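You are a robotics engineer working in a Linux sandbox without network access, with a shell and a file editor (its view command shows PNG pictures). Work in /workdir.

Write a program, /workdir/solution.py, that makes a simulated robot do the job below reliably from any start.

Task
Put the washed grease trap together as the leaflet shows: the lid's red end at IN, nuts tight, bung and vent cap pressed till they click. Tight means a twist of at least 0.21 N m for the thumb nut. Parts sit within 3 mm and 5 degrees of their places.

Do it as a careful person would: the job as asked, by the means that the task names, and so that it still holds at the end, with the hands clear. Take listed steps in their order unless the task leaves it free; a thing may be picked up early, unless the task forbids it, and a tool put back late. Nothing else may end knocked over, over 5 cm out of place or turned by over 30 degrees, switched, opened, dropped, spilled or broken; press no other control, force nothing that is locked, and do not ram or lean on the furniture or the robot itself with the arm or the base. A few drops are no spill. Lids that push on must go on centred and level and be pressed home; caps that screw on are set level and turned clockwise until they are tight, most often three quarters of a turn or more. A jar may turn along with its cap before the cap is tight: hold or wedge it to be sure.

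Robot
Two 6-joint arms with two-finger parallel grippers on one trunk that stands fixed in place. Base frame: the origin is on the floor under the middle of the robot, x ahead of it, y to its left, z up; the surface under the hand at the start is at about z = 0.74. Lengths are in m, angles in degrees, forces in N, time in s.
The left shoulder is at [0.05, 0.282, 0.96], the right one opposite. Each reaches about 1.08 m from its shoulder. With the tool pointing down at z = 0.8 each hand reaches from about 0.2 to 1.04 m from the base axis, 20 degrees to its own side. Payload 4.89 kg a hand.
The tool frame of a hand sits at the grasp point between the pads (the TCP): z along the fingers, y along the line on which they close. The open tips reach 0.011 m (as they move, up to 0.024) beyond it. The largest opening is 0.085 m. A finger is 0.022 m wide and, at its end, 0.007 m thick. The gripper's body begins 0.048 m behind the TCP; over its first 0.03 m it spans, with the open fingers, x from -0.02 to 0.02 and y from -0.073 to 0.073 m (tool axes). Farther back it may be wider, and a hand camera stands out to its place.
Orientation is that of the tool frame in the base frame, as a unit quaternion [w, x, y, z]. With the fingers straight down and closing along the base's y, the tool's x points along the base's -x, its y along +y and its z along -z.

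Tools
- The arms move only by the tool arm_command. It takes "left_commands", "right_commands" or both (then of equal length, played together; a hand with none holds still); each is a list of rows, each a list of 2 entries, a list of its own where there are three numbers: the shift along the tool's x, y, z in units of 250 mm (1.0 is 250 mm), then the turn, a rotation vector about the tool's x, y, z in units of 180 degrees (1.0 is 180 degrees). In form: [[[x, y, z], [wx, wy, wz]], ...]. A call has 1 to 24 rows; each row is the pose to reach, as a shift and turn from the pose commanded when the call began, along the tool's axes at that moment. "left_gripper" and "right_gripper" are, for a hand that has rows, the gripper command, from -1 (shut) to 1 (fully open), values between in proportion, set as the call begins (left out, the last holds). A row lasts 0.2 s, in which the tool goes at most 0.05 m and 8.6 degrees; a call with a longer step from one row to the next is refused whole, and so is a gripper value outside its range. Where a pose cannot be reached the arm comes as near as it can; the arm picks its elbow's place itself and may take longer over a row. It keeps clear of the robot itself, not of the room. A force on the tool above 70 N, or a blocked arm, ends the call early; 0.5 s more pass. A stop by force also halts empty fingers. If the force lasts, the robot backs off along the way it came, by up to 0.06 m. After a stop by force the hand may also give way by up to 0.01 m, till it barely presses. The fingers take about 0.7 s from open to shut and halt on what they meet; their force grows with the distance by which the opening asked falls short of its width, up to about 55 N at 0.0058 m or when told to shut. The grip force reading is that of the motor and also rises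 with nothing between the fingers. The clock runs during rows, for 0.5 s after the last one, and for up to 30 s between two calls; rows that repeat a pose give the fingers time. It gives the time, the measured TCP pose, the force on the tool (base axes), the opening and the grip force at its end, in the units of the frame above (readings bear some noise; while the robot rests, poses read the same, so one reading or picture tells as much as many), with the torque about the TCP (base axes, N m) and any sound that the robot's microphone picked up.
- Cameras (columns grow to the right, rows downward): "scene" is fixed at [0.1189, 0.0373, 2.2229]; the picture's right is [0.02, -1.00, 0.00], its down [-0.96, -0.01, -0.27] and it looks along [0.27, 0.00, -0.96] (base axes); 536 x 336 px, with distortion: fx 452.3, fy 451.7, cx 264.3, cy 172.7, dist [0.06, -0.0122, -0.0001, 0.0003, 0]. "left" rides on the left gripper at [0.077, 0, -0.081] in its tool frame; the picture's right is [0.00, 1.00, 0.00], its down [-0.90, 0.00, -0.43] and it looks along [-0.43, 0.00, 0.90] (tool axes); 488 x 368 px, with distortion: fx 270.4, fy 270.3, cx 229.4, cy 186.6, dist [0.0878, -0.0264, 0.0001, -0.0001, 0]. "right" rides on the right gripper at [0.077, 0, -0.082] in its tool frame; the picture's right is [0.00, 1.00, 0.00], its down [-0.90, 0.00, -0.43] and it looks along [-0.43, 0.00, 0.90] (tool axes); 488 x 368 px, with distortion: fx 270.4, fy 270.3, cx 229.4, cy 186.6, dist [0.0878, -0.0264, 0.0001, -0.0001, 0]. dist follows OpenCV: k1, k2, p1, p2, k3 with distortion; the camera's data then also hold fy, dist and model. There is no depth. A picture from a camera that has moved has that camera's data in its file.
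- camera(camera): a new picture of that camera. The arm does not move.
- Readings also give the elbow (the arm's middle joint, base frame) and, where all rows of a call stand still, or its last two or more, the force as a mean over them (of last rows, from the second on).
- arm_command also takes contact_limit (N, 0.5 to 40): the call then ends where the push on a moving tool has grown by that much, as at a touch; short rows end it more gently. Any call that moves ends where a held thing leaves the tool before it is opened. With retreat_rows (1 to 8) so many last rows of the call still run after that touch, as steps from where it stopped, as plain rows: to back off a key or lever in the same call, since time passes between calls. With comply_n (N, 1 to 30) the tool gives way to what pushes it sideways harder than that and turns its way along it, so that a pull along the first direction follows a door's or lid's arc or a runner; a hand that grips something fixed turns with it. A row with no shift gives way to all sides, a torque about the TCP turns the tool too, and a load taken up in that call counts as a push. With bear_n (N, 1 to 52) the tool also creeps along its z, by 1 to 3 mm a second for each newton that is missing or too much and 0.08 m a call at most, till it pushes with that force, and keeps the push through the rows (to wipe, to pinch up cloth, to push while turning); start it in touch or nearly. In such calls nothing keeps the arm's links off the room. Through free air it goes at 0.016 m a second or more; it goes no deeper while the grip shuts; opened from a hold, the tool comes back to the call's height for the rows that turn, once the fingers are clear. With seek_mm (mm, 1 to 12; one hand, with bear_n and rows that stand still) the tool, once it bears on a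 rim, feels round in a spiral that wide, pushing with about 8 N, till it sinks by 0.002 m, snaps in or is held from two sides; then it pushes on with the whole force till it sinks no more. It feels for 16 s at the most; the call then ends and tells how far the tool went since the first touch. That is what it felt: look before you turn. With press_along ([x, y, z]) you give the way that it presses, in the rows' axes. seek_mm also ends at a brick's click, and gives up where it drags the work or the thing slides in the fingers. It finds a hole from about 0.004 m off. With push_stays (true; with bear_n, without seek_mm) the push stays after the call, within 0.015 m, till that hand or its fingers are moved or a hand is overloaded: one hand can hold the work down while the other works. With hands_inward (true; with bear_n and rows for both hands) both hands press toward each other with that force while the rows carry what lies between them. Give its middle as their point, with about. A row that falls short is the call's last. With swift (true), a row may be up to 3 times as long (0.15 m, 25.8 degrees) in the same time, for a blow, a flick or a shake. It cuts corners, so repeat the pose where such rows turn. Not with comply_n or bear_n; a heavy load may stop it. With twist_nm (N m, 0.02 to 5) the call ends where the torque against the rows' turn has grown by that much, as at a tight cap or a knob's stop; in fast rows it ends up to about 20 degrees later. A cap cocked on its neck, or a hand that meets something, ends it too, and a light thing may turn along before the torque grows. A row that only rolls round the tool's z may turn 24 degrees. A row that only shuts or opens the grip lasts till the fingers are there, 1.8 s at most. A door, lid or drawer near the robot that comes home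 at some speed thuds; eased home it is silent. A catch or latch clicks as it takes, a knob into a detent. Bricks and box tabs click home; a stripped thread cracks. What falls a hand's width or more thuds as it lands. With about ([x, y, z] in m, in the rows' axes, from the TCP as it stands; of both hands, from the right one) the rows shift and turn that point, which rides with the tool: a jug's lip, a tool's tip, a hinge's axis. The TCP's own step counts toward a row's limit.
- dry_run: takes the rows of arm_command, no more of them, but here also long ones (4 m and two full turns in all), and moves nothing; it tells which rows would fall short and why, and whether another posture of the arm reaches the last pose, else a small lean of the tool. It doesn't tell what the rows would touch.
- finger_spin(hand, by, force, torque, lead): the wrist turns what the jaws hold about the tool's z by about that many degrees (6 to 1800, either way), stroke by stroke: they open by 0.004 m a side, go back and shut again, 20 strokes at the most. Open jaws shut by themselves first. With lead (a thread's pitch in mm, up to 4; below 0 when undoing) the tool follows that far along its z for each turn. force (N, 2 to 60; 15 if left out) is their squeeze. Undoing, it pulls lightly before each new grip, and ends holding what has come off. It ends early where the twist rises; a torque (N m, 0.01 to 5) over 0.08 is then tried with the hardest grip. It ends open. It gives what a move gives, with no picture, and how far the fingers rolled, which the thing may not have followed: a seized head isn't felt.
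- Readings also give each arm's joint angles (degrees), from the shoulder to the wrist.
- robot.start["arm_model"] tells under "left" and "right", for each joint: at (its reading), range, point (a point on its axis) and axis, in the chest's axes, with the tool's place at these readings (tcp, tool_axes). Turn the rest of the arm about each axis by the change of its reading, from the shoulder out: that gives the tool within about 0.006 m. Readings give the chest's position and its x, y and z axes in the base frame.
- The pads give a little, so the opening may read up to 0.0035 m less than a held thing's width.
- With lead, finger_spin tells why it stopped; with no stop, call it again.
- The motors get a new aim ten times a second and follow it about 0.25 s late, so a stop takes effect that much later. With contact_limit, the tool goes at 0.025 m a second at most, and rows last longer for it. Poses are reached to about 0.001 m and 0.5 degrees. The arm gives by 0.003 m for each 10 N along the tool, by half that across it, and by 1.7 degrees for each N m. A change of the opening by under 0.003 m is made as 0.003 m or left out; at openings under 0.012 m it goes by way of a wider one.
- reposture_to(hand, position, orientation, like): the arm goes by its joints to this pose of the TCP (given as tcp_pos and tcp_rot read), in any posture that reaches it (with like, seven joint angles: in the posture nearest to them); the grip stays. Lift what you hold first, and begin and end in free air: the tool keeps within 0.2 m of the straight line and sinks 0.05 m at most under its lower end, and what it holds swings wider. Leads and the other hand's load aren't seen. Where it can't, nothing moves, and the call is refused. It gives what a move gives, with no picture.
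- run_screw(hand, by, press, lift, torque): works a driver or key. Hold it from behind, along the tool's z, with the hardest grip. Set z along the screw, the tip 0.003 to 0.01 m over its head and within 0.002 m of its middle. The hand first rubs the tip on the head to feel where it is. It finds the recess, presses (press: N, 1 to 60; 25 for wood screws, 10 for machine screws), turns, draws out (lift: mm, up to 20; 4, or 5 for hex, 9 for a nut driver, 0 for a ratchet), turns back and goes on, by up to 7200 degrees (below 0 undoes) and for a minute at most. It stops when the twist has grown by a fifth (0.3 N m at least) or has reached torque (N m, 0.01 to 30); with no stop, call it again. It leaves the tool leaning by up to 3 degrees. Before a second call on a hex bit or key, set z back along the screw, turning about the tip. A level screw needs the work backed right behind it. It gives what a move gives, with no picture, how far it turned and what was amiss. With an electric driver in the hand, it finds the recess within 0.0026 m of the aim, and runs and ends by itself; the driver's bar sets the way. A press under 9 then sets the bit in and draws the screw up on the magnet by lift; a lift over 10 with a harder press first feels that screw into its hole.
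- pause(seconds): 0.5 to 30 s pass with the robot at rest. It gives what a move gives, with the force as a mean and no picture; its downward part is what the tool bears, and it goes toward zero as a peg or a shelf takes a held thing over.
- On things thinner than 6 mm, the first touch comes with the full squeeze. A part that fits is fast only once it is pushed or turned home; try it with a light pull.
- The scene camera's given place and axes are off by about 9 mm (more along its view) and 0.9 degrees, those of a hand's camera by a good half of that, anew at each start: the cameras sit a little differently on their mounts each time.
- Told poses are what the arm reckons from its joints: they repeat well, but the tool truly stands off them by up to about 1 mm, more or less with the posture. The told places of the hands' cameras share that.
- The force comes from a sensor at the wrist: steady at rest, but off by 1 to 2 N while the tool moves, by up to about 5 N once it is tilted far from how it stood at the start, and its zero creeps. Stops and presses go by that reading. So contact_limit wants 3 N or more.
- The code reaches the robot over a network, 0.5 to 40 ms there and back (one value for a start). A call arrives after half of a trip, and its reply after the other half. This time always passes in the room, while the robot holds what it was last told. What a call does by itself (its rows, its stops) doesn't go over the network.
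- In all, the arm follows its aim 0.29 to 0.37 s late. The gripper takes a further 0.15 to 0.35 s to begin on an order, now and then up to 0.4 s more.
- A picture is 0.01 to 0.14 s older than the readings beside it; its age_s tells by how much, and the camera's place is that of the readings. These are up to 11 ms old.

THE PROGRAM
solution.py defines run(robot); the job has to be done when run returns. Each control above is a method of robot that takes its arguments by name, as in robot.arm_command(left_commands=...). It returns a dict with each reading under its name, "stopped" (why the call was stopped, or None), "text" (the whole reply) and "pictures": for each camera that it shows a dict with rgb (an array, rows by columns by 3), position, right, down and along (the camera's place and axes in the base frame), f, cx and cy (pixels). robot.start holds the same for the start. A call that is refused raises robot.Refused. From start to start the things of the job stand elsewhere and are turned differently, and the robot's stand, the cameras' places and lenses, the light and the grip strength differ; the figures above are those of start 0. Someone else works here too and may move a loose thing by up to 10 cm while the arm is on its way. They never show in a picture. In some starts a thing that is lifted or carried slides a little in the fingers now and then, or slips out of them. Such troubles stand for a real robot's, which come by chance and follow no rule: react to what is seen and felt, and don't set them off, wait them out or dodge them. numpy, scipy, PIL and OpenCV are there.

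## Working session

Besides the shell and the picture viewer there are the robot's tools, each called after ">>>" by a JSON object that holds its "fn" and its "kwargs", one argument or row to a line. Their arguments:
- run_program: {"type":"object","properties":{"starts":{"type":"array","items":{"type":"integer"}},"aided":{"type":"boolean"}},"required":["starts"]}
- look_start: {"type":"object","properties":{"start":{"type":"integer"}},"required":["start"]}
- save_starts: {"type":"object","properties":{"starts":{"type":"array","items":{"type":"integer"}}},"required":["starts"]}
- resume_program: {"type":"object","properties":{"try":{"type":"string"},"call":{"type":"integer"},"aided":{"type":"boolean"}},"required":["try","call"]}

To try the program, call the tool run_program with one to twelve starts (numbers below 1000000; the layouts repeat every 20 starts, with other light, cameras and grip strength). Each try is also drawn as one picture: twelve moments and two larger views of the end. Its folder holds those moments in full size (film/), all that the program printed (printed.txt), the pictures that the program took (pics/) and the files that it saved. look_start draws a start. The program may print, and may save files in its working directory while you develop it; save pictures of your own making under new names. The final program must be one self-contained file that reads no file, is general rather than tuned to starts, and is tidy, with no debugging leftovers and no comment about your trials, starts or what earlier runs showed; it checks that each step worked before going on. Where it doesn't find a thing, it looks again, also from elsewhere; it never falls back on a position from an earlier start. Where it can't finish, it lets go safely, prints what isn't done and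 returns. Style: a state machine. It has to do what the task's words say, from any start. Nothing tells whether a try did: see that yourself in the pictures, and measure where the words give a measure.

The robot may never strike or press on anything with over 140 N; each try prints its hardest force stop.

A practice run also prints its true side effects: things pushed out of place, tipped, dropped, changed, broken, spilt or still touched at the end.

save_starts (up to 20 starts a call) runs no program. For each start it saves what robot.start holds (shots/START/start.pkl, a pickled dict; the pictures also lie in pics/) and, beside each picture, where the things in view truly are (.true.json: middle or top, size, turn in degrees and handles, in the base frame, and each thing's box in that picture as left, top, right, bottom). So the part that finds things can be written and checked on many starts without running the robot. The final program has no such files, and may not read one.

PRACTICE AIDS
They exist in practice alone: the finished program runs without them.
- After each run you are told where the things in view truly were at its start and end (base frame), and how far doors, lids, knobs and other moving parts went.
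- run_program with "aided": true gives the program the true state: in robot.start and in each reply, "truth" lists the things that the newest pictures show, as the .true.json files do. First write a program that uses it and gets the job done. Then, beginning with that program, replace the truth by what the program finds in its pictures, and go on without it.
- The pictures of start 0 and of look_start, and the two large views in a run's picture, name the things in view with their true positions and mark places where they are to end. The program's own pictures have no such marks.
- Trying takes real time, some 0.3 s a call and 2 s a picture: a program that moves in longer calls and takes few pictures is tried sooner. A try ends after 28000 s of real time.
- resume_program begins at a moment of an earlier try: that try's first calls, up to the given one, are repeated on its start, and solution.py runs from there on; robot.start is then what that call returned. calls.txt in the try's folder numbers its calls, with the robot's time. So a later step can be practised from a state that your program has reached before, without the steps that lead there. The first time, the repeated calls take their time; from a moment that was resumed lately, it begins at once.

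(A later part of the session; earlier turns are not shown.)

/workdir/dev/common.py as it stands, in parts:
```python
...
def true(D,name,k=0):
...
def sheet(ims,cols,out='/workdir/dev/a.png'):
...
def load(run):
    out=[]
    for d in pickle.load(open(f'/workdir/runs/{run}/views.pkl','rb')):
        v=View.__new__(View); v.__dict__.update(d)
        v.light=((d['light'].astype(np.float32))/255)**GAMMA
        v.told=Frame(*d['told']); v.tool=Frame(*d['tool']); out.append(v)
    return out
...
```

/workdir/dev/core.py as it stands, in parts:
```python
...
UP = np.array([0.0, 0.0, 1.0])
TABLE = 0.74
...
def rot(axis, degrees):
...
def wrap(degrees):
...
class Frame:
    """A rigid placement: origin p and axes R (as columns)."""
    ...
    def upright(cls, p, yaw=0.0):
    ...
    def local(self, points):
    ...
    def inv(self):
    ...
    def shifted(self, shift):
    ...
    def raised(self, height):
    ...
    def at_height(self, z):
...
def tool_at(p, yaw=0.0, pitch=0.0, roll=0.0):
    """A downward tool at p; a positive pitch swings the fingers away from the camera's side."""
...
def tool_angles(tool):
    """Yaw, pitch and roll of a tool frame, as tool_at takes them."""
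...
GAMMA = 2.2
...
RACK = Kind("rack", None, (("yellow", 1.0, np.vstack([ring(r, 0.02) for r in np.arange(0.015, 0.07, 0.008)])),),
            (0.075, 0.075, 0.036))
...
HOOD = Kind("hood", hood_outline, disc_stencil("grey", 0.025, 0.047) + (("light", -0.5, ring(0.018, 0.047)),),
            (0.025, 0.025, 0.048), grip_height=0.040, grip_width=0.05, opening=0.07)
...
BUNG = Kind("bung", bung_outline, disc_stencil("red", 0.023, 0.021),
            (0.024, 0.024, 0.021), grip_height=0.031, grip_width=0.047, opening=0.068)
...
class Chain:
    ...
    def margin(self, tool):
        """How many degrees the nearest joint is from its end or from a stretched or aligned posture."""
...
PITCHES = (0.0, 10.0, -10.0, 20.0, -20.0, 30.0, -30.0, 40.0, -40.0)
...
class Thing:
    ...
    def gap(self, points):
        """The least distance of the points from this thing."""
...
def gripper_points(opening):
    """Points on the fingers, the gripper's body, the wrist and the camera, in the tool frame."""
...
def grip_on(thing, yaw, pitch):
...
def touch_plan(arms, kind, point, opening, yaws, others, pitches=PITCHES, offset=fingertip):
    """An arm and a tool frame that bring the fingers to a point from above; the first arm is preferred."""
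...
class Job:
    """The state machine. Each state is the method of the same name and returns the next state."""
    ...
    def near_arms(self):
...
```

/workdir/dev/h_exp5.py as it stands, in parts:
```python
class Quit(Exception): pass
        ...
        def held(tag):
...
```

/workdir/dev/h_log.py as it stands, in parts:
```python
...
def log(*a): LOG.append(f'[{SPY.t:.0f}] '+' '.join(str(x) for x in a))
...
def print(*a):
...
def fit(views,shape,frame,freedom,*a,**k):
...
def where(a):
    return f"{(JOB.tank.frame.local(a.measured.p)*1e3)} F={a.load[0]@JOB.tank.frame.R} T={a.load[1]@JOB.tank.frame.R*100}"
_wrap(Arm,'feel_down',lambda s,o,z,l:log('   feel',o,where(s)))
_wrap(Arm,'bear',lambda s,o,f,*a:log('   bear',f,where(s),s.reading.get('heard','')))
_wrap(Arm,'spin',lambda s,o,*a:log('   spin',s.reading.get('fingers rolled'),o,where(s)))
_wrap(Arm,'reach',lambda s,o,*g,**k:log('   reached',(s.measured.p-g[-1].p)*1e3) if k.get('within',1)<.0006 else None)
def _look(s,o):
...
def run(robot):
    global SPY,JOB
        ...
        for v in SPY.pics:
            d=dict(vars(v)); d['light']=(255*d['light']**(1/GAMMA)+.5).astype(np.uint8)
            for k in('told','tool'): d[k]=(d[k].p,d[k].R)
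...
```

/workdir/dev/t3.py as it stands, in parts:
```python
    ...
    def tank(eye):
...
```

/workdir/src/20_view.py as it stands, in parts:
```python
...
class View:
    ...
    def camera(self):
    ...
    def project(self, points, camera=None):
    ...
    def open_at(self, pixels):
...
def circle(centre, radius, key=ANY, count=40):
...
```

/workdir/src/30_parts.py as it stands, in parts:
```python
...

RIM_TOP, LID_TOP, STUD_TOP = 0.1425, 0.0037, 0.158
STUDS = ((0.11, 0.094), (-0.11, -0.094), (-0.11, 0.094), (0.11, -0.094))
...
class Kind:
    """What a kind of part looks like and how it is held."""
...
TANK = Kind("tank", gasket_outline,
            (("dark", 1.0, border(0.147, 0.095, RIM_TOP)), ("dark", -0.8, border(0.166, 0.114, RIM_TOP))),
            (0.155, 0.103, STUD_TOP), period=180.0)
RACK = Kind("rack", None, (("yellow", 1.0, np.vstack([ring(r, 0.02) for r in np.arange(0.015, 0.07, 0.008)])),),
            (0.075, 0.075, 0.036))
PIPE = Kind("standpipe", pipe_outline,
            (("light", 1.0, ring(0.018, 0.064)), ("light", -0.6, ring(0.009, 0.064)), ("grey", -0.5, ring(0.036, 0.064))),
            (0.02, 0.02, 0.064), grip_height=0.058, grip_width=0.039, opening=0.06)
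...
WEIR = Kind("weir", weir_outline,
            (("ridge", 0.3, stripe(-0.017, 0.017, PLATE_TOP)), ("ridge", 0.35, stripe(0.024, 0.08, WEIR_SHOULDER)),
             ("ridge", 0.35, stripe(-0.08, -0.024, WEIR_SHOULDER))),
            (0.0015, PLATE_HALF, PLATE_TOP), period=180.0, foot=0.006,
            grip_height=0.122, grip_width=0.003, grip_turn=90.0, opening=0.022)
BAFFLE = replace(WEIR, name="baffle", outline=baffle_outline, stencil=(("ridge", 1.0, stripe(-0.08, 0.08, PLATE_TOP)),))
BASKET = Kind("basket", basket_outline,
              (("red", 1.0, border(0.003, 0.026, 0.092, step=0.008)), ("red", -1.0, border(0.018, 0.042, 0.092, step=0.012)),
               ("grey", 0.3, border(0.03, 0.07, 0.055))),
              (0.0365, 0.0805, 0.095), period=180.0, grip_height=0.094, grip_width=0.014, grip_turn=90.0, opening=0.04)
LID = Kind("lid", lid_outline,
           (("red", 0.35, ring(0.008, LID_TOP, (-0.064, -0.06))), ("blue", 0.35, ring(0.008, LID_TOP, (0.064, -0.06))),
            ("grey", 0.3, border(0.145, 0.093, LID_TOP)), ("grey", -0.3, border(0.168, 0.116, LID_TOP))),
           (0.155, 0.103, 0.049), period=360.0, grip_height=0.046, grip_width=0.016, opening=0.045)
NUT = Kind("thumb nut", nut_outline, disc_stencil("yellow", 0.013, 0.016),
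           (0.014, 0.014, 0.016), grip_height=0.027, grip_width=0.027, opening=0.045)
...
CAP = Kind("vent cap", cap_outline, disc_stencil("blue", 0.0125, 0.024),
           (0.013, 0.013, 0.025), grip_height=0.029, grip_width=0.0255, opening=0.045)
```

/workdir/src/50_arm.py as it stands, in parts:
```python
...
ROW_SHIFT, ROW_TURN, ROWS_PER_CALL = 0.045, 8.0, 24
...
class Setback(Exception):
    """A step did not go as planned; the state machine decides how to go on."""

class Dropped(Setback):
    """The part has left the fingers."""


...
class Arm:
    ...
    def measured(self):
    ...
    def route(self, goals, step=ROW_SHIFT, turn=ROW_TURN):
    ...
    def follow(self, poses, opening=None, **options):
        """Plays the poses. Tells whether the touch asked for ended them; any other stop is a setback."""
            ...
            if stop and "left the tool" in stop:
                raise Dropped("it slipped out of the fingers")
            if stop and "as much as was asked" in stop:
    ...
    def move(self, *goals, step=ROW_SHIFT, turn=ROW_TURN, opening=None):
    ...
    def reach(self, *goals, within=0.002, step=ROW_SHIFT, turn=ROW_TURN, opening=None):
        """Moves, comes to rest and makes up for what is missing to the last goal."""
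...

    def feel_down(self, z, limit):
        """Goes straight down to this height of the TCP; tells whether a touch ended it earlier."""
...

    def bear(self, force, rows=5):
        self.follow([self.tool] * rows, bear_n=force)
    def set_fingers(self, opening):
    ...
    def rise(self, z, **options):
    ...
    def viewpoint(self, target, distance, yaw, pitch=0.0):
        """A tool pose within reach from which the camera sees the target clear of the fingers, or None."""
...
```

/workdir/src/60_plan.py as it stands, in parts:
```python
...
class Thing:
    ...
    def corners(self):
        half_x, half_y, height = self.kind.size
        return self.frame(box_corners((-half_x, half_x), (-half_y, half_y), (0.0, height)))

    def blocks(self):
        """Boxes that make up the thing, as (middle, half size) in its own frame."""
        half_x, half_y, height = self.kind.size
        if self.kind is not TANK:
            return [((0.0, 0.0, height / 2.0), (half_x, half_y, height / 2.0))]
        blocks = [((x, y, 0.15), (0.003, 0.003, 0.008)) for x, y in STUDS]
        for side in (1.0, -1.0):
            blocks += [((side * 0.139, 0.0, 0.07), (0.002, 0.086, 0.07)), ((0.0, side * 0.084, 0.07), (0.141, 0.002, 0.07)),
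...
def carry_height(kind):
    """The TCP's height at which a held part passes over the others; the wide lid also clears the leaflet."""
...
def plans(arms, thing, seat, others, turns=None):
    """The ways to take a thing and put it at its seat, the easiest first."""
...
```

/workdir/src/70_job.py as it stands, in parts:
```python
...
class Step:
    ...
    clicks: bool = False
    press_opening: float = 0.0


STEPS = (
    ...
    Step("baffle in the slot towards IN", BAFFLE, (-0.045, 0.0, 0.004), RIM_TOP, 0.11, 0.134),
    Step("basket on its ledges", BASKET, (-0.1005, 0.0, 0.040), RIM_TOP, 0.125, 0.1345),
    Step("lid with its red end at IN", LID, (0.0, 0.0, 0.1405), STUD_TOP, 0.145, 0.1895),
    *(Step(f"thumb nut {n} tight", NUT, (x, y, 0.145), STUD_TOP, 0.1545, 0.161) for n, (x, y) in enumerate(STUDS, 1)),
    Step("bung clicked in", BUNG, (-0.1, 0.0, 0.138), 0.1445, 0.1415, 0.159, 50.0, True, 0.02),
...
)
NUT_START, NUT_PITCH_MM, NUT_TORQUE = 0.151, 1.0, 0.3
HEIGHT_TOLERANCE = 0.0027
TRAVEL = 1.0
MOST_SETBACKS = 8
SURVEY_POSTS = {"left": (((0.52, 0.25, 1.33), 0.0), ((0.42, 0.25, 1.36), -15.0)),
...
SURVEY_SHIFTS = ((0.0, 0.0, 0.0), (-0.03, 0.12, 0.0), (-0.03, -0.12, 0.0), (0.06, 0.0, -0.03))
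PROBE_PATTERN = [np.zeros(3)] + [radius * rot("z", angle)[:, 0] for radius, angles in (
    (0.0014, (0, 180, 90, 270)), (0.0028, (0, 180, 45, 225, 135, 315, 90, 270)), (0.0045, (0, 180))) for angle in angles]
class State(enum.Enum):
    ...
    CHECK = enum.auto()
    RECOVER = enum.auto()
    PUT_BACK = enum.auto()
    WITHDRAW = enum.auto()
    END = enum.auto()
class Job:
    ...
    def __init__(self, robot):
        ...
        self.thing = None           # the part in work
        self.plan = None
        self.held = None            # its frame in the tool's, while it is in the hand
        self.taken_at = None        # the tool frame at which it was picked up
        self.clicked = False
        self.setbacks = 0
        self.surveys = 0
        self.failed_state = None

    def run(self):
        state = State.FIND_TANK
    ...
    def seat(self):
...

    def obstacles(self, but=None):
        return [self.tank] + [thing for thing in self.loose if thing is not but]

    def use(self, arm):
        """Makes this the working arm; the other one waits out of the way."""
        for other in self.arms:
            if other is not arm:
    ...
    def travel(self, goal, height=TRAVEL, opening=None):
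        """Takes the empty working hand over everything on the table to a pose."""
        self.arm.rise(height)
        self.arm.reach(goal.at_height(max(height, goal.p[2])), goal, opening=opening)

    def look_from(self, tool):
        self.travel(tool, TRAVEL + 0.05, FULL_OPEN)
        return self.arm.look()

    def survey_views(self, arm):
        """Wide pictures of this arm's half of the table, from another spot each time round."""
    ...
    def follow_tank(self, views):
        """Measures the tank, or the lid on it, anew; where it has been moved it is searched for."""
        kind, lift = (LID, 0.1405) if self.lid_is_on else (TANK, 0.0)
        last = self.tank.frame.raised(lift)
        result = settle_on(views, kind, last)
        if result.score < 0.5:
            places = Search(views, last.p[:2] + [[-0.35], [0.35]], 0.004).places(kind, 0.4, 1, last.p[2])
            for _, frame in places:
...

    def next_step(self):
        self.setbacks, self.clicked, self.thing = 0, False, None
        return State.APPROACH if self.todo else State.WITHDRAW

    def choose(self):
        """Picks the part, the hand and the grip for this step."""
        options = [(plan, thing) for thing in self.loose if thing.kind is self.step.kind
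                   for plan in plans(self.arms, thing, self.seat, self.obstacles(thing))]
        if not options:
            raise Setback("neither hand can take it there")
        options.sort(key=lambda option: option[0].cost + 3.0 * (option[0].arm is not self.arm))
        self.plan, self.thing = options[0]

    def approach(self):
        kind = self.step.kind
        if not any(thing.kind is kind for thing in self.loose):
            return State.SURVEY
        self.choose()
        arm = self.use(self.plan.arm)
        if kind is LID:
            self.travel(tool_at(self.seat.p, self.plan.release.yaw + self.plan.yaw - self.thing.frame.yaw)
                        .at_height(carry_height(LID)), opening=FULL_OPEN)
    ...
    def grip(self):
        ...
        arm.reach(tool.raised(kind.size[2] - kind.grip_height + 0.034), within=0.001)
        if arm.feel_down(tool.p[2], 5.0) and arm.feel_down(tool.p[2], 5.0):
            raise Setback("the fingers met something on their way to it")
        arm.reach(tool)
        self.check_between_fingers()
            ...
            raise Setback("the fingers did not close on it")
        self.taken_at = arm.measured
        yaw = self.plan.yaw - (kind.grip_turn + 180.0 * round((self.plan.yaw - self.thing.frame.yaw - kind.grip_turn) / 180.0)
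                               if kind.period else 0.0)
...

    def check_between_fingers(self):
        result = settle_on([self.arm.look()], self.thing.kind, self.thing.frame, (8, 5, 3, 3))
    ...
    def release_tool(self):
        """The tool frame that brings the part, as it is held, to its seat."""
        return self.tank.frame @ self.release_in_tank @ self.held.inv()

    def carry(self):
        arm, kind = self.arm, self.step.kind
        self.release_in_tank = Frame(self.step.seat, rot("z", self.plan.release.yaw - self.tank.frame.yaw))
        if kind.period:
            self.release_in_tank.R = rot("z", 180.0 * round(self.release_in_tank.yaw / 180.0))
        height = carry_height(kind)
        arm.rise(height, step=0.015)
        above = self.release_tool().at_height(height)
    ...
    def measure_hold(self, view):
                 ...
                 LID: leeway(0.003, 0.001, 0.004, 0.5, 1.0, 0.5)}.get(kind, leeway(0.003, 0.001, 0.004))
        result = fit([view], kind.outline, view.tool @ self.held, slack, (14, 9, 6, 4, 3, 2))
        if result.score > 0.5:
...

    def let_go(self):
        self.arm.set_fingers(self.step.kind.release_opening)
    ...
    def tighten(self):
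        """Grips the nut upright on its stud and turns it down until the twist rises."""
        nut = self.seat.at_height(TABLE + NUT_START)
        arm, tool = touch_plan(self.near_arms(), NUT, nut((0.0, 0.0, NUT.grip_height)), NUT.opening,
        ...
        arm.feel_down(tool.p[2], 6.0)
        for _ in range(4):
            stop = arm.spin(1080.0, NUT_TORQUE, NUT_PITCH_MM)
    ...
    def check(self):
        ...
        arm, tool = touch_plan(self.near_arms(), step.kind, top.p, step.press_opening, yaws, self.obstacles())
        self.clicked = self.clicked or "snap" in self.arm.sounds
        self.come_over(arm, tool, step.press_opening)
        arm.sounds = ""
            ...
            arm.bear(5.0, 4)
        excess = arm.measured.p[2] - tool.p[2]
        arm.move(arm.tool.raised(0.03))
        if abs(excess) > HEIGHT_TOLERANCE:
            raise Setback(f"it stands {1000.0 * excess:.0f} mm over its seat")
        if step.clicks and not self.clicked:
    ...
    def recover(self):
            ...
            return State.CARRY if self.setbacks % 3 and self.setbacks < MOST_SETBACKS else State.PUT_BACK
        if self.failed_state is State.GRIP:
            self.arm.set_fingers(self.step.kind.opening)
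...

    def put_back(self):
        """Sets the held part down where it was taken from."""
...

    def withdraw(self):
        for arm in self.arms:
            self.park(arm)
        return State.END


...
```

```bash
cd /workdir && python3 - <<'EOF'
def sub(p,old,new,cnt=1):
    s=open(p).read(); assert s.count(old)>=1,(p,old[:60]); open(p,'w').write(s.replace(old,new,cnt))
def between(p,a,b,new):
    s=open(p).read(); i=s.index(a); j=s.index(b,i); open(p,'w').write(s[:i]+new+s[j:])
A='src/50_arm.py'; P='src/60_plan.py'; J='src/70_job.py'
between(A,'    def feel_down(','    def bear(','''    def feel_down(self, z, limit, step=ROW_SHIFT):
        """Goes straight down to this height of the TCP; tells whether a touch ended it earlier."""
        return self.follow(self.route([self.tool.at_height(z)], step), contact_limit=limit)

    def descend(self, z):
        """Goes down through what should be free air, and stops if it is not."""
        if self.tool.p[2] > z + 0.002 and self.feel_down(z, 6.0) and self.feel_down(z, 6.0):
            raise Setback("the hand met something on its way down")

''')
sub(A,'''class Dropped(Setback):
    """The part has left the fingers."""''','''class Lost(Setback):
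    """The part is neither in the fingers nor at its seat."""''')
sub(A,'raise Dropped(','raise Lost(')
between(P,'        half_x, half_y, height = self.kind.size\n        if self.kind is not TANK','        for side in (1.0, -1.0):','''        half_x, half_y, height = self.kind.size
        if self.kind is LID:
            return [((0.0, 0.0, 0.002), (half_x, half_y, 0.002)), ((0.0, 0.0, height / 2.0), (0.055, 0.008, height / 2.0))]
        if self.kind is not TANK:
            return [((0.0, 0.0, height / 2.0), (half_x, half_y, height / 2.0))]
        blocks = []
''')
sub('src/30_parts.py','RACK = Kind(','STUD = Kind("stud", None, (), (0.003, 0.003, STUD_TOP))\nRACK = Kind(')
sub('src/30_parts.py','RIM_TOP, LID_TOP, STUD_TOP = 0.1425, 0.0037, 0.158','RIM_TOP, LID_SEAT, LID_TOP, STUD_TOP = 0.1425, 0.1405, 0.0037, 0.158')
s=open(J).read().replace('Dropped','Lost'); open(J,'w').write(s)
sub(J,'''    press_opening: float = 0.0
''','''    press_opening: float = 0.0
    lead_in: float = 0.0        # how far towards OUT it enters, clear of the end wall
''')
sub(J,'(-0.1005, 0.0, 0.040), RIM_TOP, 0.125, 0.1345),','(-0.0998, 0.0, 0.040), RIM_TOP, 0.11, 0.1345, lead_in=0.004),')
sub(J,'(0.0, 0.0, 0.1405), STUD_TOP, 0.145, 0.1895)','(0.0, 0.0, LID_SEAT), STUD_TOP, 0.151, 0.1895)')
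sub(J,'(LID, 0.1405)','(LID, LID_SEAT)')
sub(J,'MOST_SETBACKS = 8','MOST_SETBACKS = 5')
sub(J,'''    RECOVER = enum.auto()
''','''    RECOVER = enum.auto()
    INSPECT = enum.auto()
''')
between(J,'        self.plan = None\n','        self.setbacks = 0\n','''        self.plan = None
        self.bad_plans = []         # those that have failed in this step
        self.held = None            # the part's frame in the tool's, while it is in the hand
        self.target = None          # its frame in the tank's when it is home
        self.taken_at = None        # the tool frame at which it was picked off the table
        self.placed = False         # whether it has been let go at its seat
        self.excess = 0.0           # how far it then stood too high
        self.clicked = False
''')
sub(J,'''            self.held = None
        if state is State.WITHDRAW''','''            self.held, self.placed = None, False
        elif self.plan and not self.placed and "not where" not in str(setback):
            self.bad_plans.append(self.plan)
        if state is State.WITHDRAW''')
between(J,'    def obstacles(','    def use(','''    def obstacles(self, but=None):
        on_top = ([Thing(LID, self.tank.frame.raised(LID_SEAT))] if self.lid_is_on
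                  else [Thing(STUD, self.tank.frame @ Frame((x, y, 0.0))) for x, y in STUDS])
        return [self.tank] + on_top + [thing for thing in self.loose if thing is not but]

''')
between(J,'        self.arm.rise(height)\n        self.arm.reach(goal.at_height','    def look_from','''        self.arm.rise(height)
        self.arm.reach(goal.at_height(max(height, goal.p[2])), opening=opening)
        if goal.p[2] < height:
            self.arm.descend(goal.p[2])
            self.arm.reach(goal)

''')
between(J,'    def next_step(','    def approach(','''    def next_step(self):
        self.setbacks, self.bad_plans, self.plan = 0, [], None
        self.placed = self.clicked = False
        return State.APPROACH if self.todo else State.WITHDRAW

    def choose(self):
        """Picks the part, the hand and the grip for this step."""
        def cost(option):
            plan = option[0]
            failures = sum(bad.arm is plan.arm and abs(wrap(bad.yaw - plan.yaw)) < 30.0 for bad in self.bad_plans)
            return plan.cost + 3.0 * (plan.arm is not self.arm) + 6.0 * failures

        things = [self.thing] if self.placed else [thing for thing in self.loose if thing.kind is self.step.kind]
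        options = [(plan, thing) for thing in things for plan in plans(self.arms, thing, self.seat, self.obstacles(thing))]
        if not options:
            raise Setback("neither hand can take it there")
        self.plan, self.thing = min(options, key=cost)

''')
sub(J,'''        if not any(thing.kind is kind for thing in self.loose):
            return State.SURVEY''','''        if not self.placed and not any(thing.kind is kind for thing in self.loose):
            return State.SURVEY''')
sub(J,'''        if kind is LID:
            self.travel(tool_at(self.seat.p''','''        if kind is LID and not self.placed:
            self.travel(tool_at(self.seat.p''')
sub(J,'''        if arm.feel_down(tool.p[2], 5.0) and arm.feel_down(tool.p[2], 5.0):
            raise Setback("the fingers met something on their way to it")
''','''        arm.descend(tool.p[2])
''')
between(J,'        self.taken_at = arm.measured\n','    def check_between_fingers','''        yaw = self.thing.frame.yaw if kind.period else self.plan.yaw
        if kind.period:
            yaw += wrap(2.0 * (self.plan.yaw - kind.grip_turn - yaw)) / 2.0
        self.held = arm.measured.inv() @ Frame.upright(self.thing.frame.p, yaw)
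        self.held.p[1] = 0.0
        turn = self.plan.release.yaw - self.tank.frame.yaw
        self.target = Frame.upright(self.step.seat, 180.0 * round(turn / 180.0) if kind.period else turn)
        if not self.placed:
            self.taken_at = arm.measured
            self.loose.remove(self.thing)
        self.placed = False
        return State.CARRY

''')
sub(J,'self.tank.frame @ self.release_in_tank @ self.held.inv()','self.tank.frame @ self.target @ self.held.inv()')
between(J,'        self.release_in_tank = Frame(','        height = carry_height(kind)\n        arm.rise','')
between(J,'        result = fit([view], kind.outline, view.tool @ self.held, slack','    def let_go(','''        fits = [fit([view], kind.outline, view.tool @ Frame(slide) @ self.held, slack, (9, 6, 4, 3, 2)) for slide in SLIDES]
        result = max(zip(fits, SLIDES), key=lambda pair: pair[0].score - 8.0 * np.linalg.norm(pair[1]))[0]
        if result.score > 0.5:
            self.held = view.tool.inv() @ result.frame

    def tool_height(self, foot):
        """The TCP's height at which the held part's foot is this high in the tank."""
        return self.release_tool().p[2] + foot - self.step.seat[2]

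    def foot_height(self):
        return self.arm.measured.p[2] - self.tool_height(0.0)

    def insert(self):
        arm, step = self.arm, self.step
        arm.sounds = ""
        free = self.enter_between_walls() if step.kind in (WEIR, BAFFLE, BASKET) else self.enter_by_pattern()
        bottom = NUT_START if step.kind is NUT else step.seat[2]
        for _ in range(6):
            arm.feel_down(self.tool_height(bottom - 0.012), 7.0)
            if self.foot_height() < bottom + (0.005 if step.kind is LID else 0.011) or step.kind in (PIPE, CAP):
                break
            ease = 0.0003 * (arm.load - free)[0] * (1.0, 1.0, 0.0)
            if step.kind is BASKET and self.foot_height() < 0.07:
                ease = ease - 0.001 * self.tank.frame.R[:, 0]
            arm.move(arm.tool.shifted(ease + 0.003 * UP))
        else:
            raise Setback("it sticks on its way down")
        if step.press and abs(self.plan.pitch) < 5.0:
            arm.bear(20.0, 8)
        self.clicked = "snap" in arm.sounds
        self.placed, self.excess = True, 0.0
        self.let_go()
        return State.TIGHTEN if step.kind is NUT else State.CHECK

    def enter_between_walls(self):
        """Lowers a long part into the tank; the torque at a touch tells which of its ends is on the rim."""
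        arm, step, axes = self.arm, self.step, self.tank.frame.R
        across, stride, last_side = 0.0, 0.002, 0.0
        for _ in range(10):
            aim = self.release_tool().shifted(axes @ (step.lead_in, across, 0.0))
            arm.reach(aim.at_height(self.tool_height(step.entry + 0.012)), within=0.0007)
            free = arm.load
            if arm.feel_down(self.tool_height(step.entry - 0.008), 3.0, 0.001):
                arm.bear(3.0, 3)
            if self.foot_height() < step.entry - 0.006:
                arm.feel_down(self.tool_height(step.inside - 0.003), 5.0)
                if self.foot_height() < step.inside:
                    arm.reach(arm.tool.shifted(-step.lead_in * axes[:, 0]))
                    return free
                arm.bear(3.0, 3)
            side = np.sign((arm.load - free)[1] @ axes[:, 0])
            stride *= 0.6 if side == -last_side else 1.0
            across, last_side = across - side * stride, side
            arm.move(arm.tool.raised(0.005))
        raise Setback("it does not go in")

    def enter_by_pattern(self):
        """Lowers a part onto its stub, studs or hole, and tries places around the aim if it does not drop in."""
        arm, step, home = self.arm, self.step, self.release_tool()
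        for attempt, shift in enumerate(PROBE_PATTERN):
            aim = home.shifted(rot("z", tool_angles(home)[0]) @ shift)
            arm.reach(aim.at_height(self.tool_height(step.entry + (0.006 if attempt else 0.012))), within=0.0007)
            free = arm.load
            if arm.feel_down(self.tool_height(step.inside - 0.003), 4.0, 0.002) and self.foot_height() > step.inside:
                arm.bear(6.0)
            if self.foot_height() < step.inside:
                return free
            arm.move(arm.tool.raised(0.005))
        raise Setback("it does not go in")

''')
sub(J,'PROBE_PATTERN = ','SLIDES = ((0.0, 0.0, 0.0), (0.004, 0.0, 0.0), (-0.004, 0.0, 0.0), (0.0, 0.0, 0.006))\nPROBE_PATTERN = ')
between(J,'        if result.score < 0.5:\n            raise Lost("the nut is not','        for _ in range(4):','''        tool = Frame((result.frame if result.score > 0.5 else nut)((0.0, 0.0, NUT.grip_height)), tool.R)
        arm.reach(tool.raised(0.016), within=0.0007)
        arm.feel_down(tool.p[2], 6.0)
        arm.set_fingers(0.0)
        if arm.width < NUT.grip_width - 0.004:
            arm.set_fingers(NUT.opening)
            raise Lost("the nut is not on its stud")
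''')
sub(J,'''        self.clicked = self.clicked or "snap" in self.arm.sounds
''','')
sub(J,'''        excess = arm.measured.p[2] - tool.p[2]
        arm.move(arm.tool.raised(0.03))
        if abs(excess) > HEIGHT_TOLERANCE:
            raise Setback(f"it stands {1000.0 * excess:.0f} mm over its seat")''','''        self.excess = arm.measured.p[2] - tool.p[2]
        arm.move(arm.tool.raised(0.03))
        if abs(self.excess) > HEIGHT_TOLERANCE:
            raise Setback(f"it stands {1000.0 * self.excess:.0f} mm over its seat")''')
between(J,'        if self.failed_state is State.GRIP:','    def put_back(','''        if self.failed_state in (State.GRIP, State.TIGHTEN):
            self.arm.set_fingers(self.step.kind.opening)
        self.arm.rise(TRAVEL, step=0.025)
        if self.setbacks >= MOST_SETBACKS:
            return State.WITHDRAW
        return State.FIND_TANK if self.tank is None else State.INSPECT if self.placed else State.SURVEY

    def inspect(self):
        """Measures the tank anew for a part that is at its seat but not home: it is tried again or taken out."""
        over = self.tank.frame((0.0, 0.0, RIM_TOP))
        tools = [self.arm.viewpoint(over, 0.27, yaw) for yaw in (-40.0, 40.0)]
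        self.follow_tank([self.look_from(tool) for tool in tools if tool] or self.survey_views(self.arm))
        if self.step.kind is NUT:
            return State.TIGHTEN
        if self.excess < HEIGHT_TOLERANCE or self.setbacks % 2:
            return State.CHECK
        self.thing = Thing(self.step.kind, self.seat.raised(self.excess))
        self.excess = 0.0
        return State.APPROACH

''')
sub(J,'''    def withdraw(self):
''','''    def withdraw(self):
        if self.held is not None:
            self.arm.feel_down(TABLE + self.step.kind.grip_height - 0.005, 5.0)
            self.let_go()
''')
L='dev/h_log.py'
sub(L,"lambda s,o,z,l:log('   feel',o,where(s))","lambda s,o,z,l,*a:log('   feel',o,where(s)) if JOB.tank and (o or JOB.now=='insert') else None")
sub(L,"k.get('within',1)<.0006","0")
sub(L,"d['light']=(255*d['light']**(1/GAMMA)+.5).astype(np.uint8)","d['light']=cv2.imencode('.png',(255*d['light']**(1/GAMMA)+.5).astype(np.uint8))[1]; d['free']=cv2.imencode('.png',d['free'])[1]")
sub('dev/common.py',"v.light=((d['light'].astype(np.float32))/255)**GAMMA","""old=d['light'].ndim==3
        v.light=((d['light'] if old else cv2.imdecode(d['light'],1)).astype(np.float32)/255)**GAMMA
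        if not old: v.free=cv2.imdecode(d['free'],0)""")
EOF
sed -n '/def grip(/,/def check_between/p' src/70_job.py; dev/build.sh log; cat dev/t9.py
```

```text
    def grip(self):
        arm, kind = self.arm, self.step.kind
        tool = grip_on(self.thing, self.plan.yaw, self.plan.pitch)
        arm.reach(tool.raised(kind.size[2] - kind.grip_height + 0.034), within=0.001)
        arm.descend(tool.p[2])
        arm.reach(tool)
        self.check_between_fingers()
        arm.set_fingers(0.0)
        if abs(arm.width - kind.grip_width) > 0.003:
            raise Setback("the fingers did not close on it")
        yaw = self.thing.frame.yaw if kind.period else self.plan.yaw
        if kind.period:
            yaw += wrap(2.0 * (self.plan.yaw - kind.grip_turn - yaw)) / 2.0
        self.held = arm.measured.inv() @ Frame.upright(self.thing.frame.p, yaw)
        self.held.p[1] = 0.0
        turn = self.plan.release.yaw - self.tank.frame.yaw
        self.target = Frame.upright(self.step.seat, 180.0 * round(turn / 180.0) if kind.period else turn)
        if not self.placed:
            self.taken_at = arm.measured
            self.loose.remove(self.thing)
        self.placed = False
        return State.CARRY

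    def check_between_fingers(self):
from common import *
import json,time
TN={'grease trap tank':TANK,'baffle holder':RACK,'standpipe':PIPE,'pipe hood':HOOD,'weir plate':WEIR,'baffle plate':BAFFLE,'scrap basket':BASKET,'grease trap lid':LID,'thumb nut':NUT,'inspection bung':BUNG,'vent cap':CAP}
class Rb: pass
for s in range(20):
    r=Rb(); r.start=d=pickle.load(open(f'../shots/{s}/start.pkl','rb'))
    chest=Frame(d['chest position'],np.array(d['chest axes']).T); A=[Arm(r,h,chest) for h in HANDS]
    th=[];seen=[]
    for c in('scene','left','right'):
        j=json.load(open(f'../shots/{s}/pics/000_{c}.true.json')); j=j if isinstance(j,list) else j['things']
        for t in j:
            if t['name'] in TN and t['centre'] not in seen: seen.append(t['centre']); k=TN[t['name']]; th.append(Thing(k,Frame.upright(t['centre'][:2]+[TABLE+k.foot],t['yaw'])))
    T=[t for t in th if t.kind is TANK][0].frame; o=[]; t0=time.time()
    steps=[(PIPE,(.095,0,.034)),(HOOD,(.095,0,.058)),(WEIR,(0,0,.004)),(BAFFLE,(.045,0,.004)),(BAFFLE,(-.045,0,.004)),(BASKET,(-.1005,0,.04)),(LID,(0,0,.1405))]+[(NUT,(x,y,.145)) for x,y in STUDS]+[(BUNG,(-.1,0,.138)),(CAP,(.1,0,.145))]
    for k,p in steps:
        c=[t for t in th if t.kind is k]
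        if not c: o.append('?'); continue
        P=[(q[0],t) for t in c for q in [plans(A,t,T@Frame(p),[u for u in th if u is not t],(0,) if k is NUT else (0,10,-10,20,-20,30,-30,40,-40))] if q]
        if not P: o.append(k.name[-4:]+':NONE'); th.remove(c[0]); continue
        pl,t=min(P,key=lambda q:q[0].cost); th.remove(t)
        o.append(f"{k.name[-4:]}:{pl.arm.name[0]}{pl.pitch or ''}({pl.cost:.0f})")
    print(s,' '.join(o),f'{time.time()-t0:.0f}s')
```

```bash
cd /workdir/dev && cat > t9.py <<'EOF'
from common import *
import json,time
TN={'grease trap tank':TANK,'baffle holder':RACK,'standpipe':PIPE,'pipe hood':HOOD,'weir plate':WEIR,'baffle plate':BAFFLE,'scrap basket':BASKET,'grease trap lid':LID,'thumb nut':NUT,'inspection bung':BUNG,'vent cap':CAP}
class Rb: pass
def truth_of(s):
    th=[];seen=[]
    for c in('scene','left','right'):
        j=json.load(open(f'../shots/{s}/pics/000_{c}.true.json')); j=j if isinstance(j,list) else j['things']
        for t in j:
            if t['name'] in TN and t['centre'] not in seen: seen.append(t['centre']); k=TN[t['name']]; th.append(Thing(k,Frame.upright(t['centre'][:2]+[TABLE+k.foot],t['yaw'])))
    return th
def job_of(s):
    r=Rb(); r.start=pickle.load(open(f'../shots/{s}/start.pkl','rb')); J=Job(r); th=truth_of(s)
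    J.tank=[t for t in th if t.kind is TANK][0]; J.loose=[t for t in th if t.kind is not TANK]; return J
if __name__=='__main__':
  for s in map(int,sys.argv[1:]):
    J=job_of(s); o=[]; t0=time.time()
    while J.todo:
        st=J.step; k=st.kind; e=k.name[-4:]+':'
        try:
            if not any(t.kind is k for t in J.loose): e+='?'
            else:
                J.choose(); pl=J.plan; J.loose.remove(J.thing); J.arm=pl.arm; e+=f"{pl.arm.name[0]}{int(pl.pitch) or ''}({pl.cost:.0f})"
            if k is NUT:
                a,t=touch_plan(J.near_arms(),NUT,J.seat.at_height(TABLE+NUT_START)((0,0,NUT.grip_height)),NUT.opening,np.arange(0.,360,15),J.obstacles(),(0.,),lambda *_:np.zeros(3))
                if a is not J.arm: e+='*'
            yaws=J.tank.frame.yaw+k.grip_turn+np.arange(0.,360,180. if k.period else 15.)
            a,t=touch_plan(J.near_arms(),k,J.seat.at_height(TABLE+st.top).p,st.press_opening,yaws,J.obstacles())
            if a is not J.arm or abs(tool_angles(t)[1])>1: e+=f'[{a.name[0]}{tool_angles(t)[1]:.0f}]'
        except Setback as x: e+='FAIL '+str(x)[:25]
        o.append(e); J.todo.pop(0)
    print(s,' '.join(o),f'{time.time()-t0:.0f}s',flush=True)
EOF
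export OMP_NUM_THREADS=1; python3 t9.py 0 1 2 3 4 5 6 7 8 9 > /tmp/a & python3 t9.py 10 11 12 13 14 15 16 17 18 19 > /tmp/b; wait; cat /tmp/a /tmp/b
```

```text
0 pipe:l(7) hood:l(6) weir:r(7) ffle:r(8) ffle:r(5) sket:r(16) lid:l(10)  nut:l(12)  nut:l(13)  nut:FAIL neither hand can take it   nut:FAIL neither hand can take it  bung:l(14)  cap:l(11) 46s
1 pipe:l(6) hood:l(6) weir:l(9) ffle:r(8) ffle:r(8) sket:l(11) lid:l(7)  nut:l(15)  nut:l(18)  nut:l(24)  nut:FAIL neither hand can take it  bung:l(14)  cap:l(11) 40s
2 pipe:l(6) hood:l(6) weir:r(7) ffle:r(8) ffle:r(5) sket:r(12) lid:l(8)  nut:l(12)  nut:l(13)  nut:l(16)  nut:r(14) bung:r(12)  cap:l(11) 26s
3 pipe:l(6) hood:l(7) weir:l(6) ffle:r(9) ffle:r(7) sket:l(12) lid:l(7)  nut:l(16)  nut:l(17)  nut:FAIL neither hand can take it   nut:FAIL neither hand can take it  bung:l(14)  cap:l(12) 43s
4 pipe:l(6) hood:l(6) weir:l(6) ffle:l(8) ffle:l(4) sket:l(13) lid:l(8)  nut:r(14)  nut:r(15)  nut:l(21)  nut:l(24) bung:l(13)  cap:l(12) 34s
5 pipe:l(6) hood:l(6) weir:l(11) ffle:r(9) ffle:r(6) sket:r(21) lid:l(6)  nut:r(14)  nut:r(22)  nut:FAIL neither hand can take it   nut:FAIL neither hand can take it  bung:r(12)  cap:r(10) 42s
6 pipe:l(7) hood:l(6) weir:l(10) ffle:r(9) ffle:r(6) sket:r(21) lid:l(8)  nut:l(13)  nut:l(13)  nut:l(14)  nut:FAIL neither hand can take it  bung:l(14)  cap:l(11) 34s
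7 pipe:l(13) hood:l(4) weir:r(8) ffle:r(13) ffle:r(5) sket:r(14) lid:l(13)  nut:l(13)  nut:l(13)  nut:l(15)  nut:l(15) bung:l(12)  cap:l(11) 28s
8 pipe:l(7) hood:l(6) weir:l(6) ffle:l(8) ffle:l(5) sket:l(13) lid:l(8)  nut:r(14)  nut:r(18)  nut:FAIL neither hand can take it   nut:FAIL neither hand can take it  bung:l(15)  cap:r(11) 42s
9 pipe:l(4) hood:l(4) weir:r20(36)[l-0] ffle:r10(23)[r10] ffle:r30(36)[l-0] sket:FAIL neither hand can take it  lid:l(9)  nut:l(13)  nut:l(14)  nut:l(22)  nut:FAIL neither hand can take it  bung:l(12)  cap:l(14) 41s
10 pipe:r(6) hood:r(6) weir:r(12) ffle:r(8) ffle:r10(14)[l-0] sket:l(14) lid:l(7)  nut:l(13)  nut:l(13)  nut:l(13)  nut:FAIL neither hand can take it  bung:FAIL neither hand can take it   cap:l(12) 35s
11 pipe:l(7) hood:l(9) weir:l(8) ffle:r(8) ffle:r(4) sket:r(12) lid:l(8)  nut:l(13)  nut:l(13)  nut:l(13)  nut:l(13) bung:r(25)  cap:r(10) 30s
12 pipe:l(7) hood:l(7) weir:l(6) ffle:l(8) ffle:l(5) sket:l(11) lid:l(8)  nut:l(13)  nut:l(13)  nut:l(15)  nut:FAIL neither hand can take it  bung:l(13)  cap:l(11) 37s
13 pipe:l(13) hood:l(6) weir:l(6) ffle:l(8) ffle:l(4) sket:FAIL neither hand can take it  lid:l(7)  nut:l(13)  nut:l(14)  nut:l(13)  nut:FAIL neither hand can take it  bung:l(16)  cap:l(11) 37s
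14 pipe:l(6) hood:l(6) weir:l(9) ffle:l(11) ffle:r(6) sket:l(11) lid:l(7)  nut:l(15)  nut:l(26)  nut:FAIL neither hand can take it   nut:FAIL neither hand can take it  bung:FAIL neither hand can take it   cap:l(11) 43s
15 pipe:l(5) hood:l(5) weir:l(10) ffle:l10(23) ffle:l20(24) sket:l(14) lid:l(7)  nut:l(13)  nut:l(14)  nut:l(13)  nut:l(14) bung:l(14)  cap:l(10) 28s
16 pipe:l(6) hood:l(6) weir:r(7) ffle:r(8) ffle:r(5) sket:r(13) lid:l(6)  nut:l(13)  nut:r(15)  nut:l(24)  nut:FAIL neither hand can take it  bung:l(14)  cap:l(11) 33s
17 pipe:l(8) hood:l(7) weir:l10(26) ffle:r10(26)[l-0] ffle:r40(48)[l-0] sket:l(12) lid:l(8)  nut:l(13)  nut:l(13)  nut:FAIL neither hand can take it   nut:FAIL neither hand can take it  bung:l(15)  cap:l(12) 42s
18 pipe:r10(14) hood:r(7) weir:r10(20)[l-0] ffle:r(11) ffle:l10(13) sket:l(11) lid:l(9)  nut:l(12)  nut:l(12)  nut:l(13)  nut:FAIL neither hand can take it  bung:l(14)  cap:l(12) 36s
19 pipe:l(7) hood:l(6) weir:l(10) ffle:l(12) ffle:r(6) sket:r(22) lid:l(7)  nut:l(16)  nut:r(14)  nut:FAIL neither hand can take it   nut:FAIL neither hand can take it  bung:r(12)  cap:r(10) 38s
```

```bash
cd /workdir/dev && cat > t10.py <<'EOF'
from t9 import *
for s,kind in((0,NUT),(9,BASKET),(13,BASKET),(10,BUNG),(14,NUT)):
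    J=job_of(s)
    while J.step.kind is not kind:
        c=[t for t in J.loose if t.kind is J.step.kind]
        if c: J.loose.remove(c[0])
        J.todo.pop(0)
    for th in [t for t in J.loose if t.kind is kind]:
        print(s,kind.name,'in tank frame',J.tank.frame.local(th.frame.p)[:2]*1e3,round(th.frame.yaw-J.tank.frame.yaw),'base',th.frame.p[:2])
        others=J.obstacles(th); yaws=th.frame.yaw+kind.grip_turn+np.arange(0,360,180 if kind.period else 15)
        row=[]
        for pitch in PITCHES:
            best=None
            for yaw in yaws:
                tool=grip_on(th,yaw,pitch); pts=tool(gripper_points(kind.opening))
                g=[(min(t.gap(pts+r*UP) for r in(0,.015,.03,.06,.1)),t.kind.name) for t in others if np.linalg.norm(t.frame.p[:2]-tool.p[:2])<.45]
                c=(min(g),pts[:,2].min()-TABLE,max(a.chain.margin(tool) for a in J.arms) if min(g)[0]>.002 else 0)
                if best is None or c[0]>best[0]: best=c
            row.append(f"{pitch:.0f}:{best[0][0]*1e3:.0f}{best[0][1][:3]}/z{best[1]*1e3:.0f}/m{best[2]:.0f}")
        print('    ',' '.join(row))
EOF
python3 t10.py
```

```text
0 thumb nut in tank frame [-170.29 -136.5 ] -27 base [0.45 0.28]
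     0:0tan/z5/m0 10:6lid/z4/m44 -10:4tan/z4/m45 20:10thu/z3/m48 -20:5tan/z3/m34 30:15tan/z3/m30 -30:7tan/z3/m19 40:14tan/z3/m18 -40:13thu/z3/m34
0 thumb nut in tank frame [-111.09 -152.02] 153 base [0.44 0.21]
     0:0lid/z5/m0 10:7thu/z4/m59 -10:0lid/z4/m0 20:15tan/z3/m63 -20:0lid/z3/m0 30:14thu/z3/m35 -30:6lid/z3/m33 40:14thu/z3/m25 -40:14thu/z3/m25
0 thumb nut in tank frame [-139.   -218.18] 186 base [0.37 0.23]
     0:45thu/z5/m65 10:41thu/z4/m57 -10:38tan/z4/m56 20:38thu/z3/m48 -20:38thu/z3/m48 30:37thu/z3/m36 -30:37thu/z3/m36 40:36thu/z3/m26 -40:36thu/z3/m26
0 thumb nut in tank frame [  -0.44 -204.02] 152 base [0.41 0.1 ]
     0:43bun/z5/m61 10:46bun/z4/m55 -10:35tan/z4/m39 20:45tan/z3/m45 -20:45tan/z3/m45 30:43bun/z3/m35 -30:49bun/z3/m36 40:43bun/z3/m32 -40:48bun/z3/m27
9 basket in tank frame [-56.78 216.04] -178 base [ 0.79 -0.07]
     0:67tan/z71/m47 10:70ven/z70/m52 -10:58stu/z70/m52 20:71ven/z69/m45 -20:71ven/z69/m45 30:70ven/z69/m35 -30:70ven/z69/m35 40:69ven/z70/m25 -40:69ven/z70/m25
13 basket in tank frame [223. -15.] 0 base [0.6  0.01]
     0:0tan/z71/m0 10:0tan/z70/m0 -10:0tan/z70/m0 20:0tan/z69/m0 -20:0tan/z69/m0 30:0tan/z69/m0 -30:0tan/z69/m0 40:0tan/z70/m0 -40:0tan/z70/m0
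10 bung in tank frame [ -53.66 -161.23] -80 base [0.51 0.18]
     0:1tan/z14/m0 10:16tan/z13/m58 -10:0lid/z13/m0 20:33lid/z11/m50 -20:0lid/z11/m0 30:39tan/z11/m41 -30:15lid/z11/m41 40:37tan/z11/m33 -40:37tan/z11/m33
14 thumb nut in tank frame [-170.41 -150.  ] 13 base [0.35 0.36]
     0:8tan/z5/m45 10:15lid/z4/m32 -10:8tan/z4/m30 20:20tan/z3/m22 -20:11lid/z3/m30 30:21thu/z3/m1 -30:14lid/z3/m4 40:19thu/z3/m-1 -40:19thu/z3/m-1
14 thumb nut in tank frame [-110.5  -143.95] 165 base [0.35 0.3 ]
     0:0lid/z5/m0 10:1tan/z4/m0 -10:0lid/z4/m0 20:12tan/z3/m45 -20:0lid/z3/m0 30:15tan/z3/m35 -30:5lid/z3/m38 40:14tan/z3/m26 -40:14tan/z3/m26
14 thumb nut in tank frame [ -21.29 -155.4 ] -72 base [0.34 0.21]
     0:0lid/z5/m0 10:11tan/z4/m57 -10:0lid/z4/m0 20:28tan/z3/m48 -20:0tan/z3/m0 30:34thu/z3/m39 -30:8lid/z3/m39 40:29thu/z3/m30 -40:29thu/z3/m30
14 thumb nut in tank frame [  22.77 -215.64] 193 base [0.28 0.16]
     0:36bun/z5/m14 10:36tan/z4/m11 -10:36tan/z4/m63 20:35bun/z3/m51 -20:35bun/z3/m28 30:34bun/z3/m48 -30:34bun/z3/m28 40:33bun/z3/m41 -40:33bun/z3/m27
```

```bash
cd /workdir && cat > dev/ed.py <<'EOF'
import os
os.chdir('/workdir')
H='src/10_head.py';V='src/20_view.py';K='src/30_parts.py';S='src/40_search.py';A='src/50_arm.py';P='src/60_plan.py';J='src/70_job.py';L='dev/h_log.py'
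def sub(p,old,new,cnt=1):
    s=open(p).read(); assert s.count(old)>=1,(p,old[:70]); open(p,'w').write(s.replace(old,new,cnt))
def between(p,a,b,new):
    s=open(p).read(); i=s.index(a); j=s.index(b,i); open(p,'w').write(s[:i]+new+s[j:])
EOF
cd dev && python3 - <<'EOF'
from ed import *
sub(J,'NUT, (x, y, 0.145)','NUT, (x, y, 0.151)')
sub(J,'NUT_START, NUT_PITCH_MM, NUT_TORQUE = 0.151, 1.0, 0.3','NUT_PITCH_MM, NUT_TORQUE = 1.0, 0.3')
sub(J,'bottom = NUT_START if step.kind is NUT else step.seat[2]','bottom = step.seat[2]')
sub(J,'nut = self.seat.at_height(TABLE + NUT_START)','nut = self.seat')
sub('dev/t9.py','J.seat.at_height(TABLE+NUT_START)','J.seat')
EOF
./build.sh log; cat > t11.py <<'EOF'
from t9 import *
J=job_of(9); th=[t for t in J.loose if t.kind is BASKET][0]
while J.step.kind is not BASKET: J.todo.pop(0)
J.loose=[t for t in J.loose if t.kind not in(WEIR,BAFFLE,PIPE,HOOD)]
print(J.tank.frame.p,J.tank.frame.yaw,J.seat.p)
for a in J.arms:
  for yaw in th.frame.yaw+90+np.array([0,180]):
    for pitch in PITCHES:
        g=grip_on(th,yaw,pitch); held=g.inv()@th.frame
        o=[f"{a.name} {wrap(yaw):.0f} {pitch} pick m {a.chain.margin(g):.0f}/{a.chain.margin(g.at_height(carry_height(BASKET))):.0f}"]
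        for turn in(0,180):
            t=J.seat@Frame.upright((0,0,0),turn)@held.inv(); pts=t(gripper_points(BASKET.release_opening))
            o.append(f"| m {a.chain.margin(t):.0f}/{a.chain.margin(t.at_height(carry_height(BASKET))):.0f} gap {min(u.gap(pts+r*UP) for u in J.obstacles(th) for r in(0,.015,.03))*1e3:.0f}")
        if a.chain.margin(g)>0: print(*o)
V=load('011_start0'); T=Frame.upright((.611,.131,TABLE),-80.5); ims=[]
for v in V[:10]+V[18:22]:
    im=np.clip(255*v.light**.38,0,255).astype(np.uint8); im=cv2.resize(im,None,fx=2,fy=2,interpolation=2)
    for s in(1,-1):
        P=np.array([T((s*.17,0,z)) for z in np.arange(0,.141,.02)]); uv=v.project(P)
        if v.camera.p[0]<9 and s*T.local(v.camera.p)[0]>.2 and v.open_at(uv).mean()>.6:
            for p in uv: cv2.circle(im,tuple(np.round(p*2+.5).astype(int).tolist()),2,(255,255,0),-1)
            ims.append(cv2.getRectSubPix(im,(300,300),tuple(map(float,uv.mean(0)*2))))
sheet(ims,min(4,len(ims)))
EOF
python3 t11.py
```

```text
[0.74 0.15 0.74] 179.0 [0.84 0.15 0.78]
left 91 0.0 pick m 23/-1 | m 40/19 gap 7 | m 40/19 gap 7
left 91 10.0 pick m 7/-1 | m 44/26 gap 5 | m 36/12 gap 5
left 91 -10.0 pick m 33/1 | m 36/12 gap 5 | m 45/26 gap 5
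left 91 -20.0 pick m 41/20 | m 30/0 gap 2 | m 45/31 gap 2
left 91 -30.0 pick m 37/31 | m 24/-1 gap 1 | m 35/35 gap 1
left 91 -40.0 pick m 27/27 | m 17/-1 gap 0 | m 25/25 gap 0
left -89 0.0 pick m 23/-1 | m 40/19 gap 7 | m 40/19 gap 7
left -89 10.0 pick m 33/1 | m 36/12 gap 5 | m 44/26 gap 5
left -89 -10.0 pick m 7/-1 | m 45/26 gap 5 | m 36/12 gap 5
left -89 20.0 pick m 41/20 | m 30/0 gap 2 | m 45/31 gap 2
left -89 30.0 pick m 37/31 | m 24/-1 gap 1 | m 35/35 gap 1
left -89 40.0 pick m 27/27 | m 17/-1 gap 0 | m 25/25 gap 0
right 91 0.0 pick m 47/25 | m -1/-1 gap 7 | m -1/-1 gap 7
right 91 10.0 pick m 52/32 | m -1/-1 gap 5 | m -1/-1 gap 5
right 91 -10.0 pick m 41/16 | m -1/-1 gap 5 | m -1/-1 gap 5
right 91 20.0 pick m 45/39 | m -1/-1 gap 2 | m -1/-1 gap 2
right 91 -20.0 pick m 34/4 | m -1/-1 gap 2 | m -1/-1 gap 2
right 91 30.0 pick m 35/35 | m -1/-1 gap 1 | m 14/-1 gap 1
right 91 -30.0 pick m 27/-1 | m 14/-1 gap 1 | m -1/-1 gap 1
right 91 40.0 pick m 25/25 | m -1/-1 gap 0 | m 24/2 gap 0
right 91 -40.0 pick m 17/-1 | m 24/2 gap 0 | m -1/-1 gap 0
right -89 0.0 pick m 47/25 | m -1/-1 gap 7 | m -1/-1 gap 7
right -89 10.0 pick m 41/16 | m -1/-1 gap 5 | m -1/-1 gap 5
right -89 -10.0 pick m 52/32 | m -1/-1 gap 5 | m -1/-1 gap 5
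right -89 20.0 pick m 34/4 | m -1/-1 gap 2 | m -1/-1 gap 2
right -89 -20.0 pick m 45/39 | m -1/-1 gap 2 | m -1/-1 gap 2
right -89 30.0 pick m 27/-1 | m 14/-1 gap 1 | m -1/-1 gap 1
right -89 -30.0 pick m 35/35 | m -1/-1 gap 1 | m 14/-1 gap 1
right -89 40.0 pick m 17/-1 | m 24/2 gap 0 | m -1/-1 gap 0
right -89 -40.0 pick m 25/25 | m -1/-1 gap 0 | m 24/2 gap 0
```

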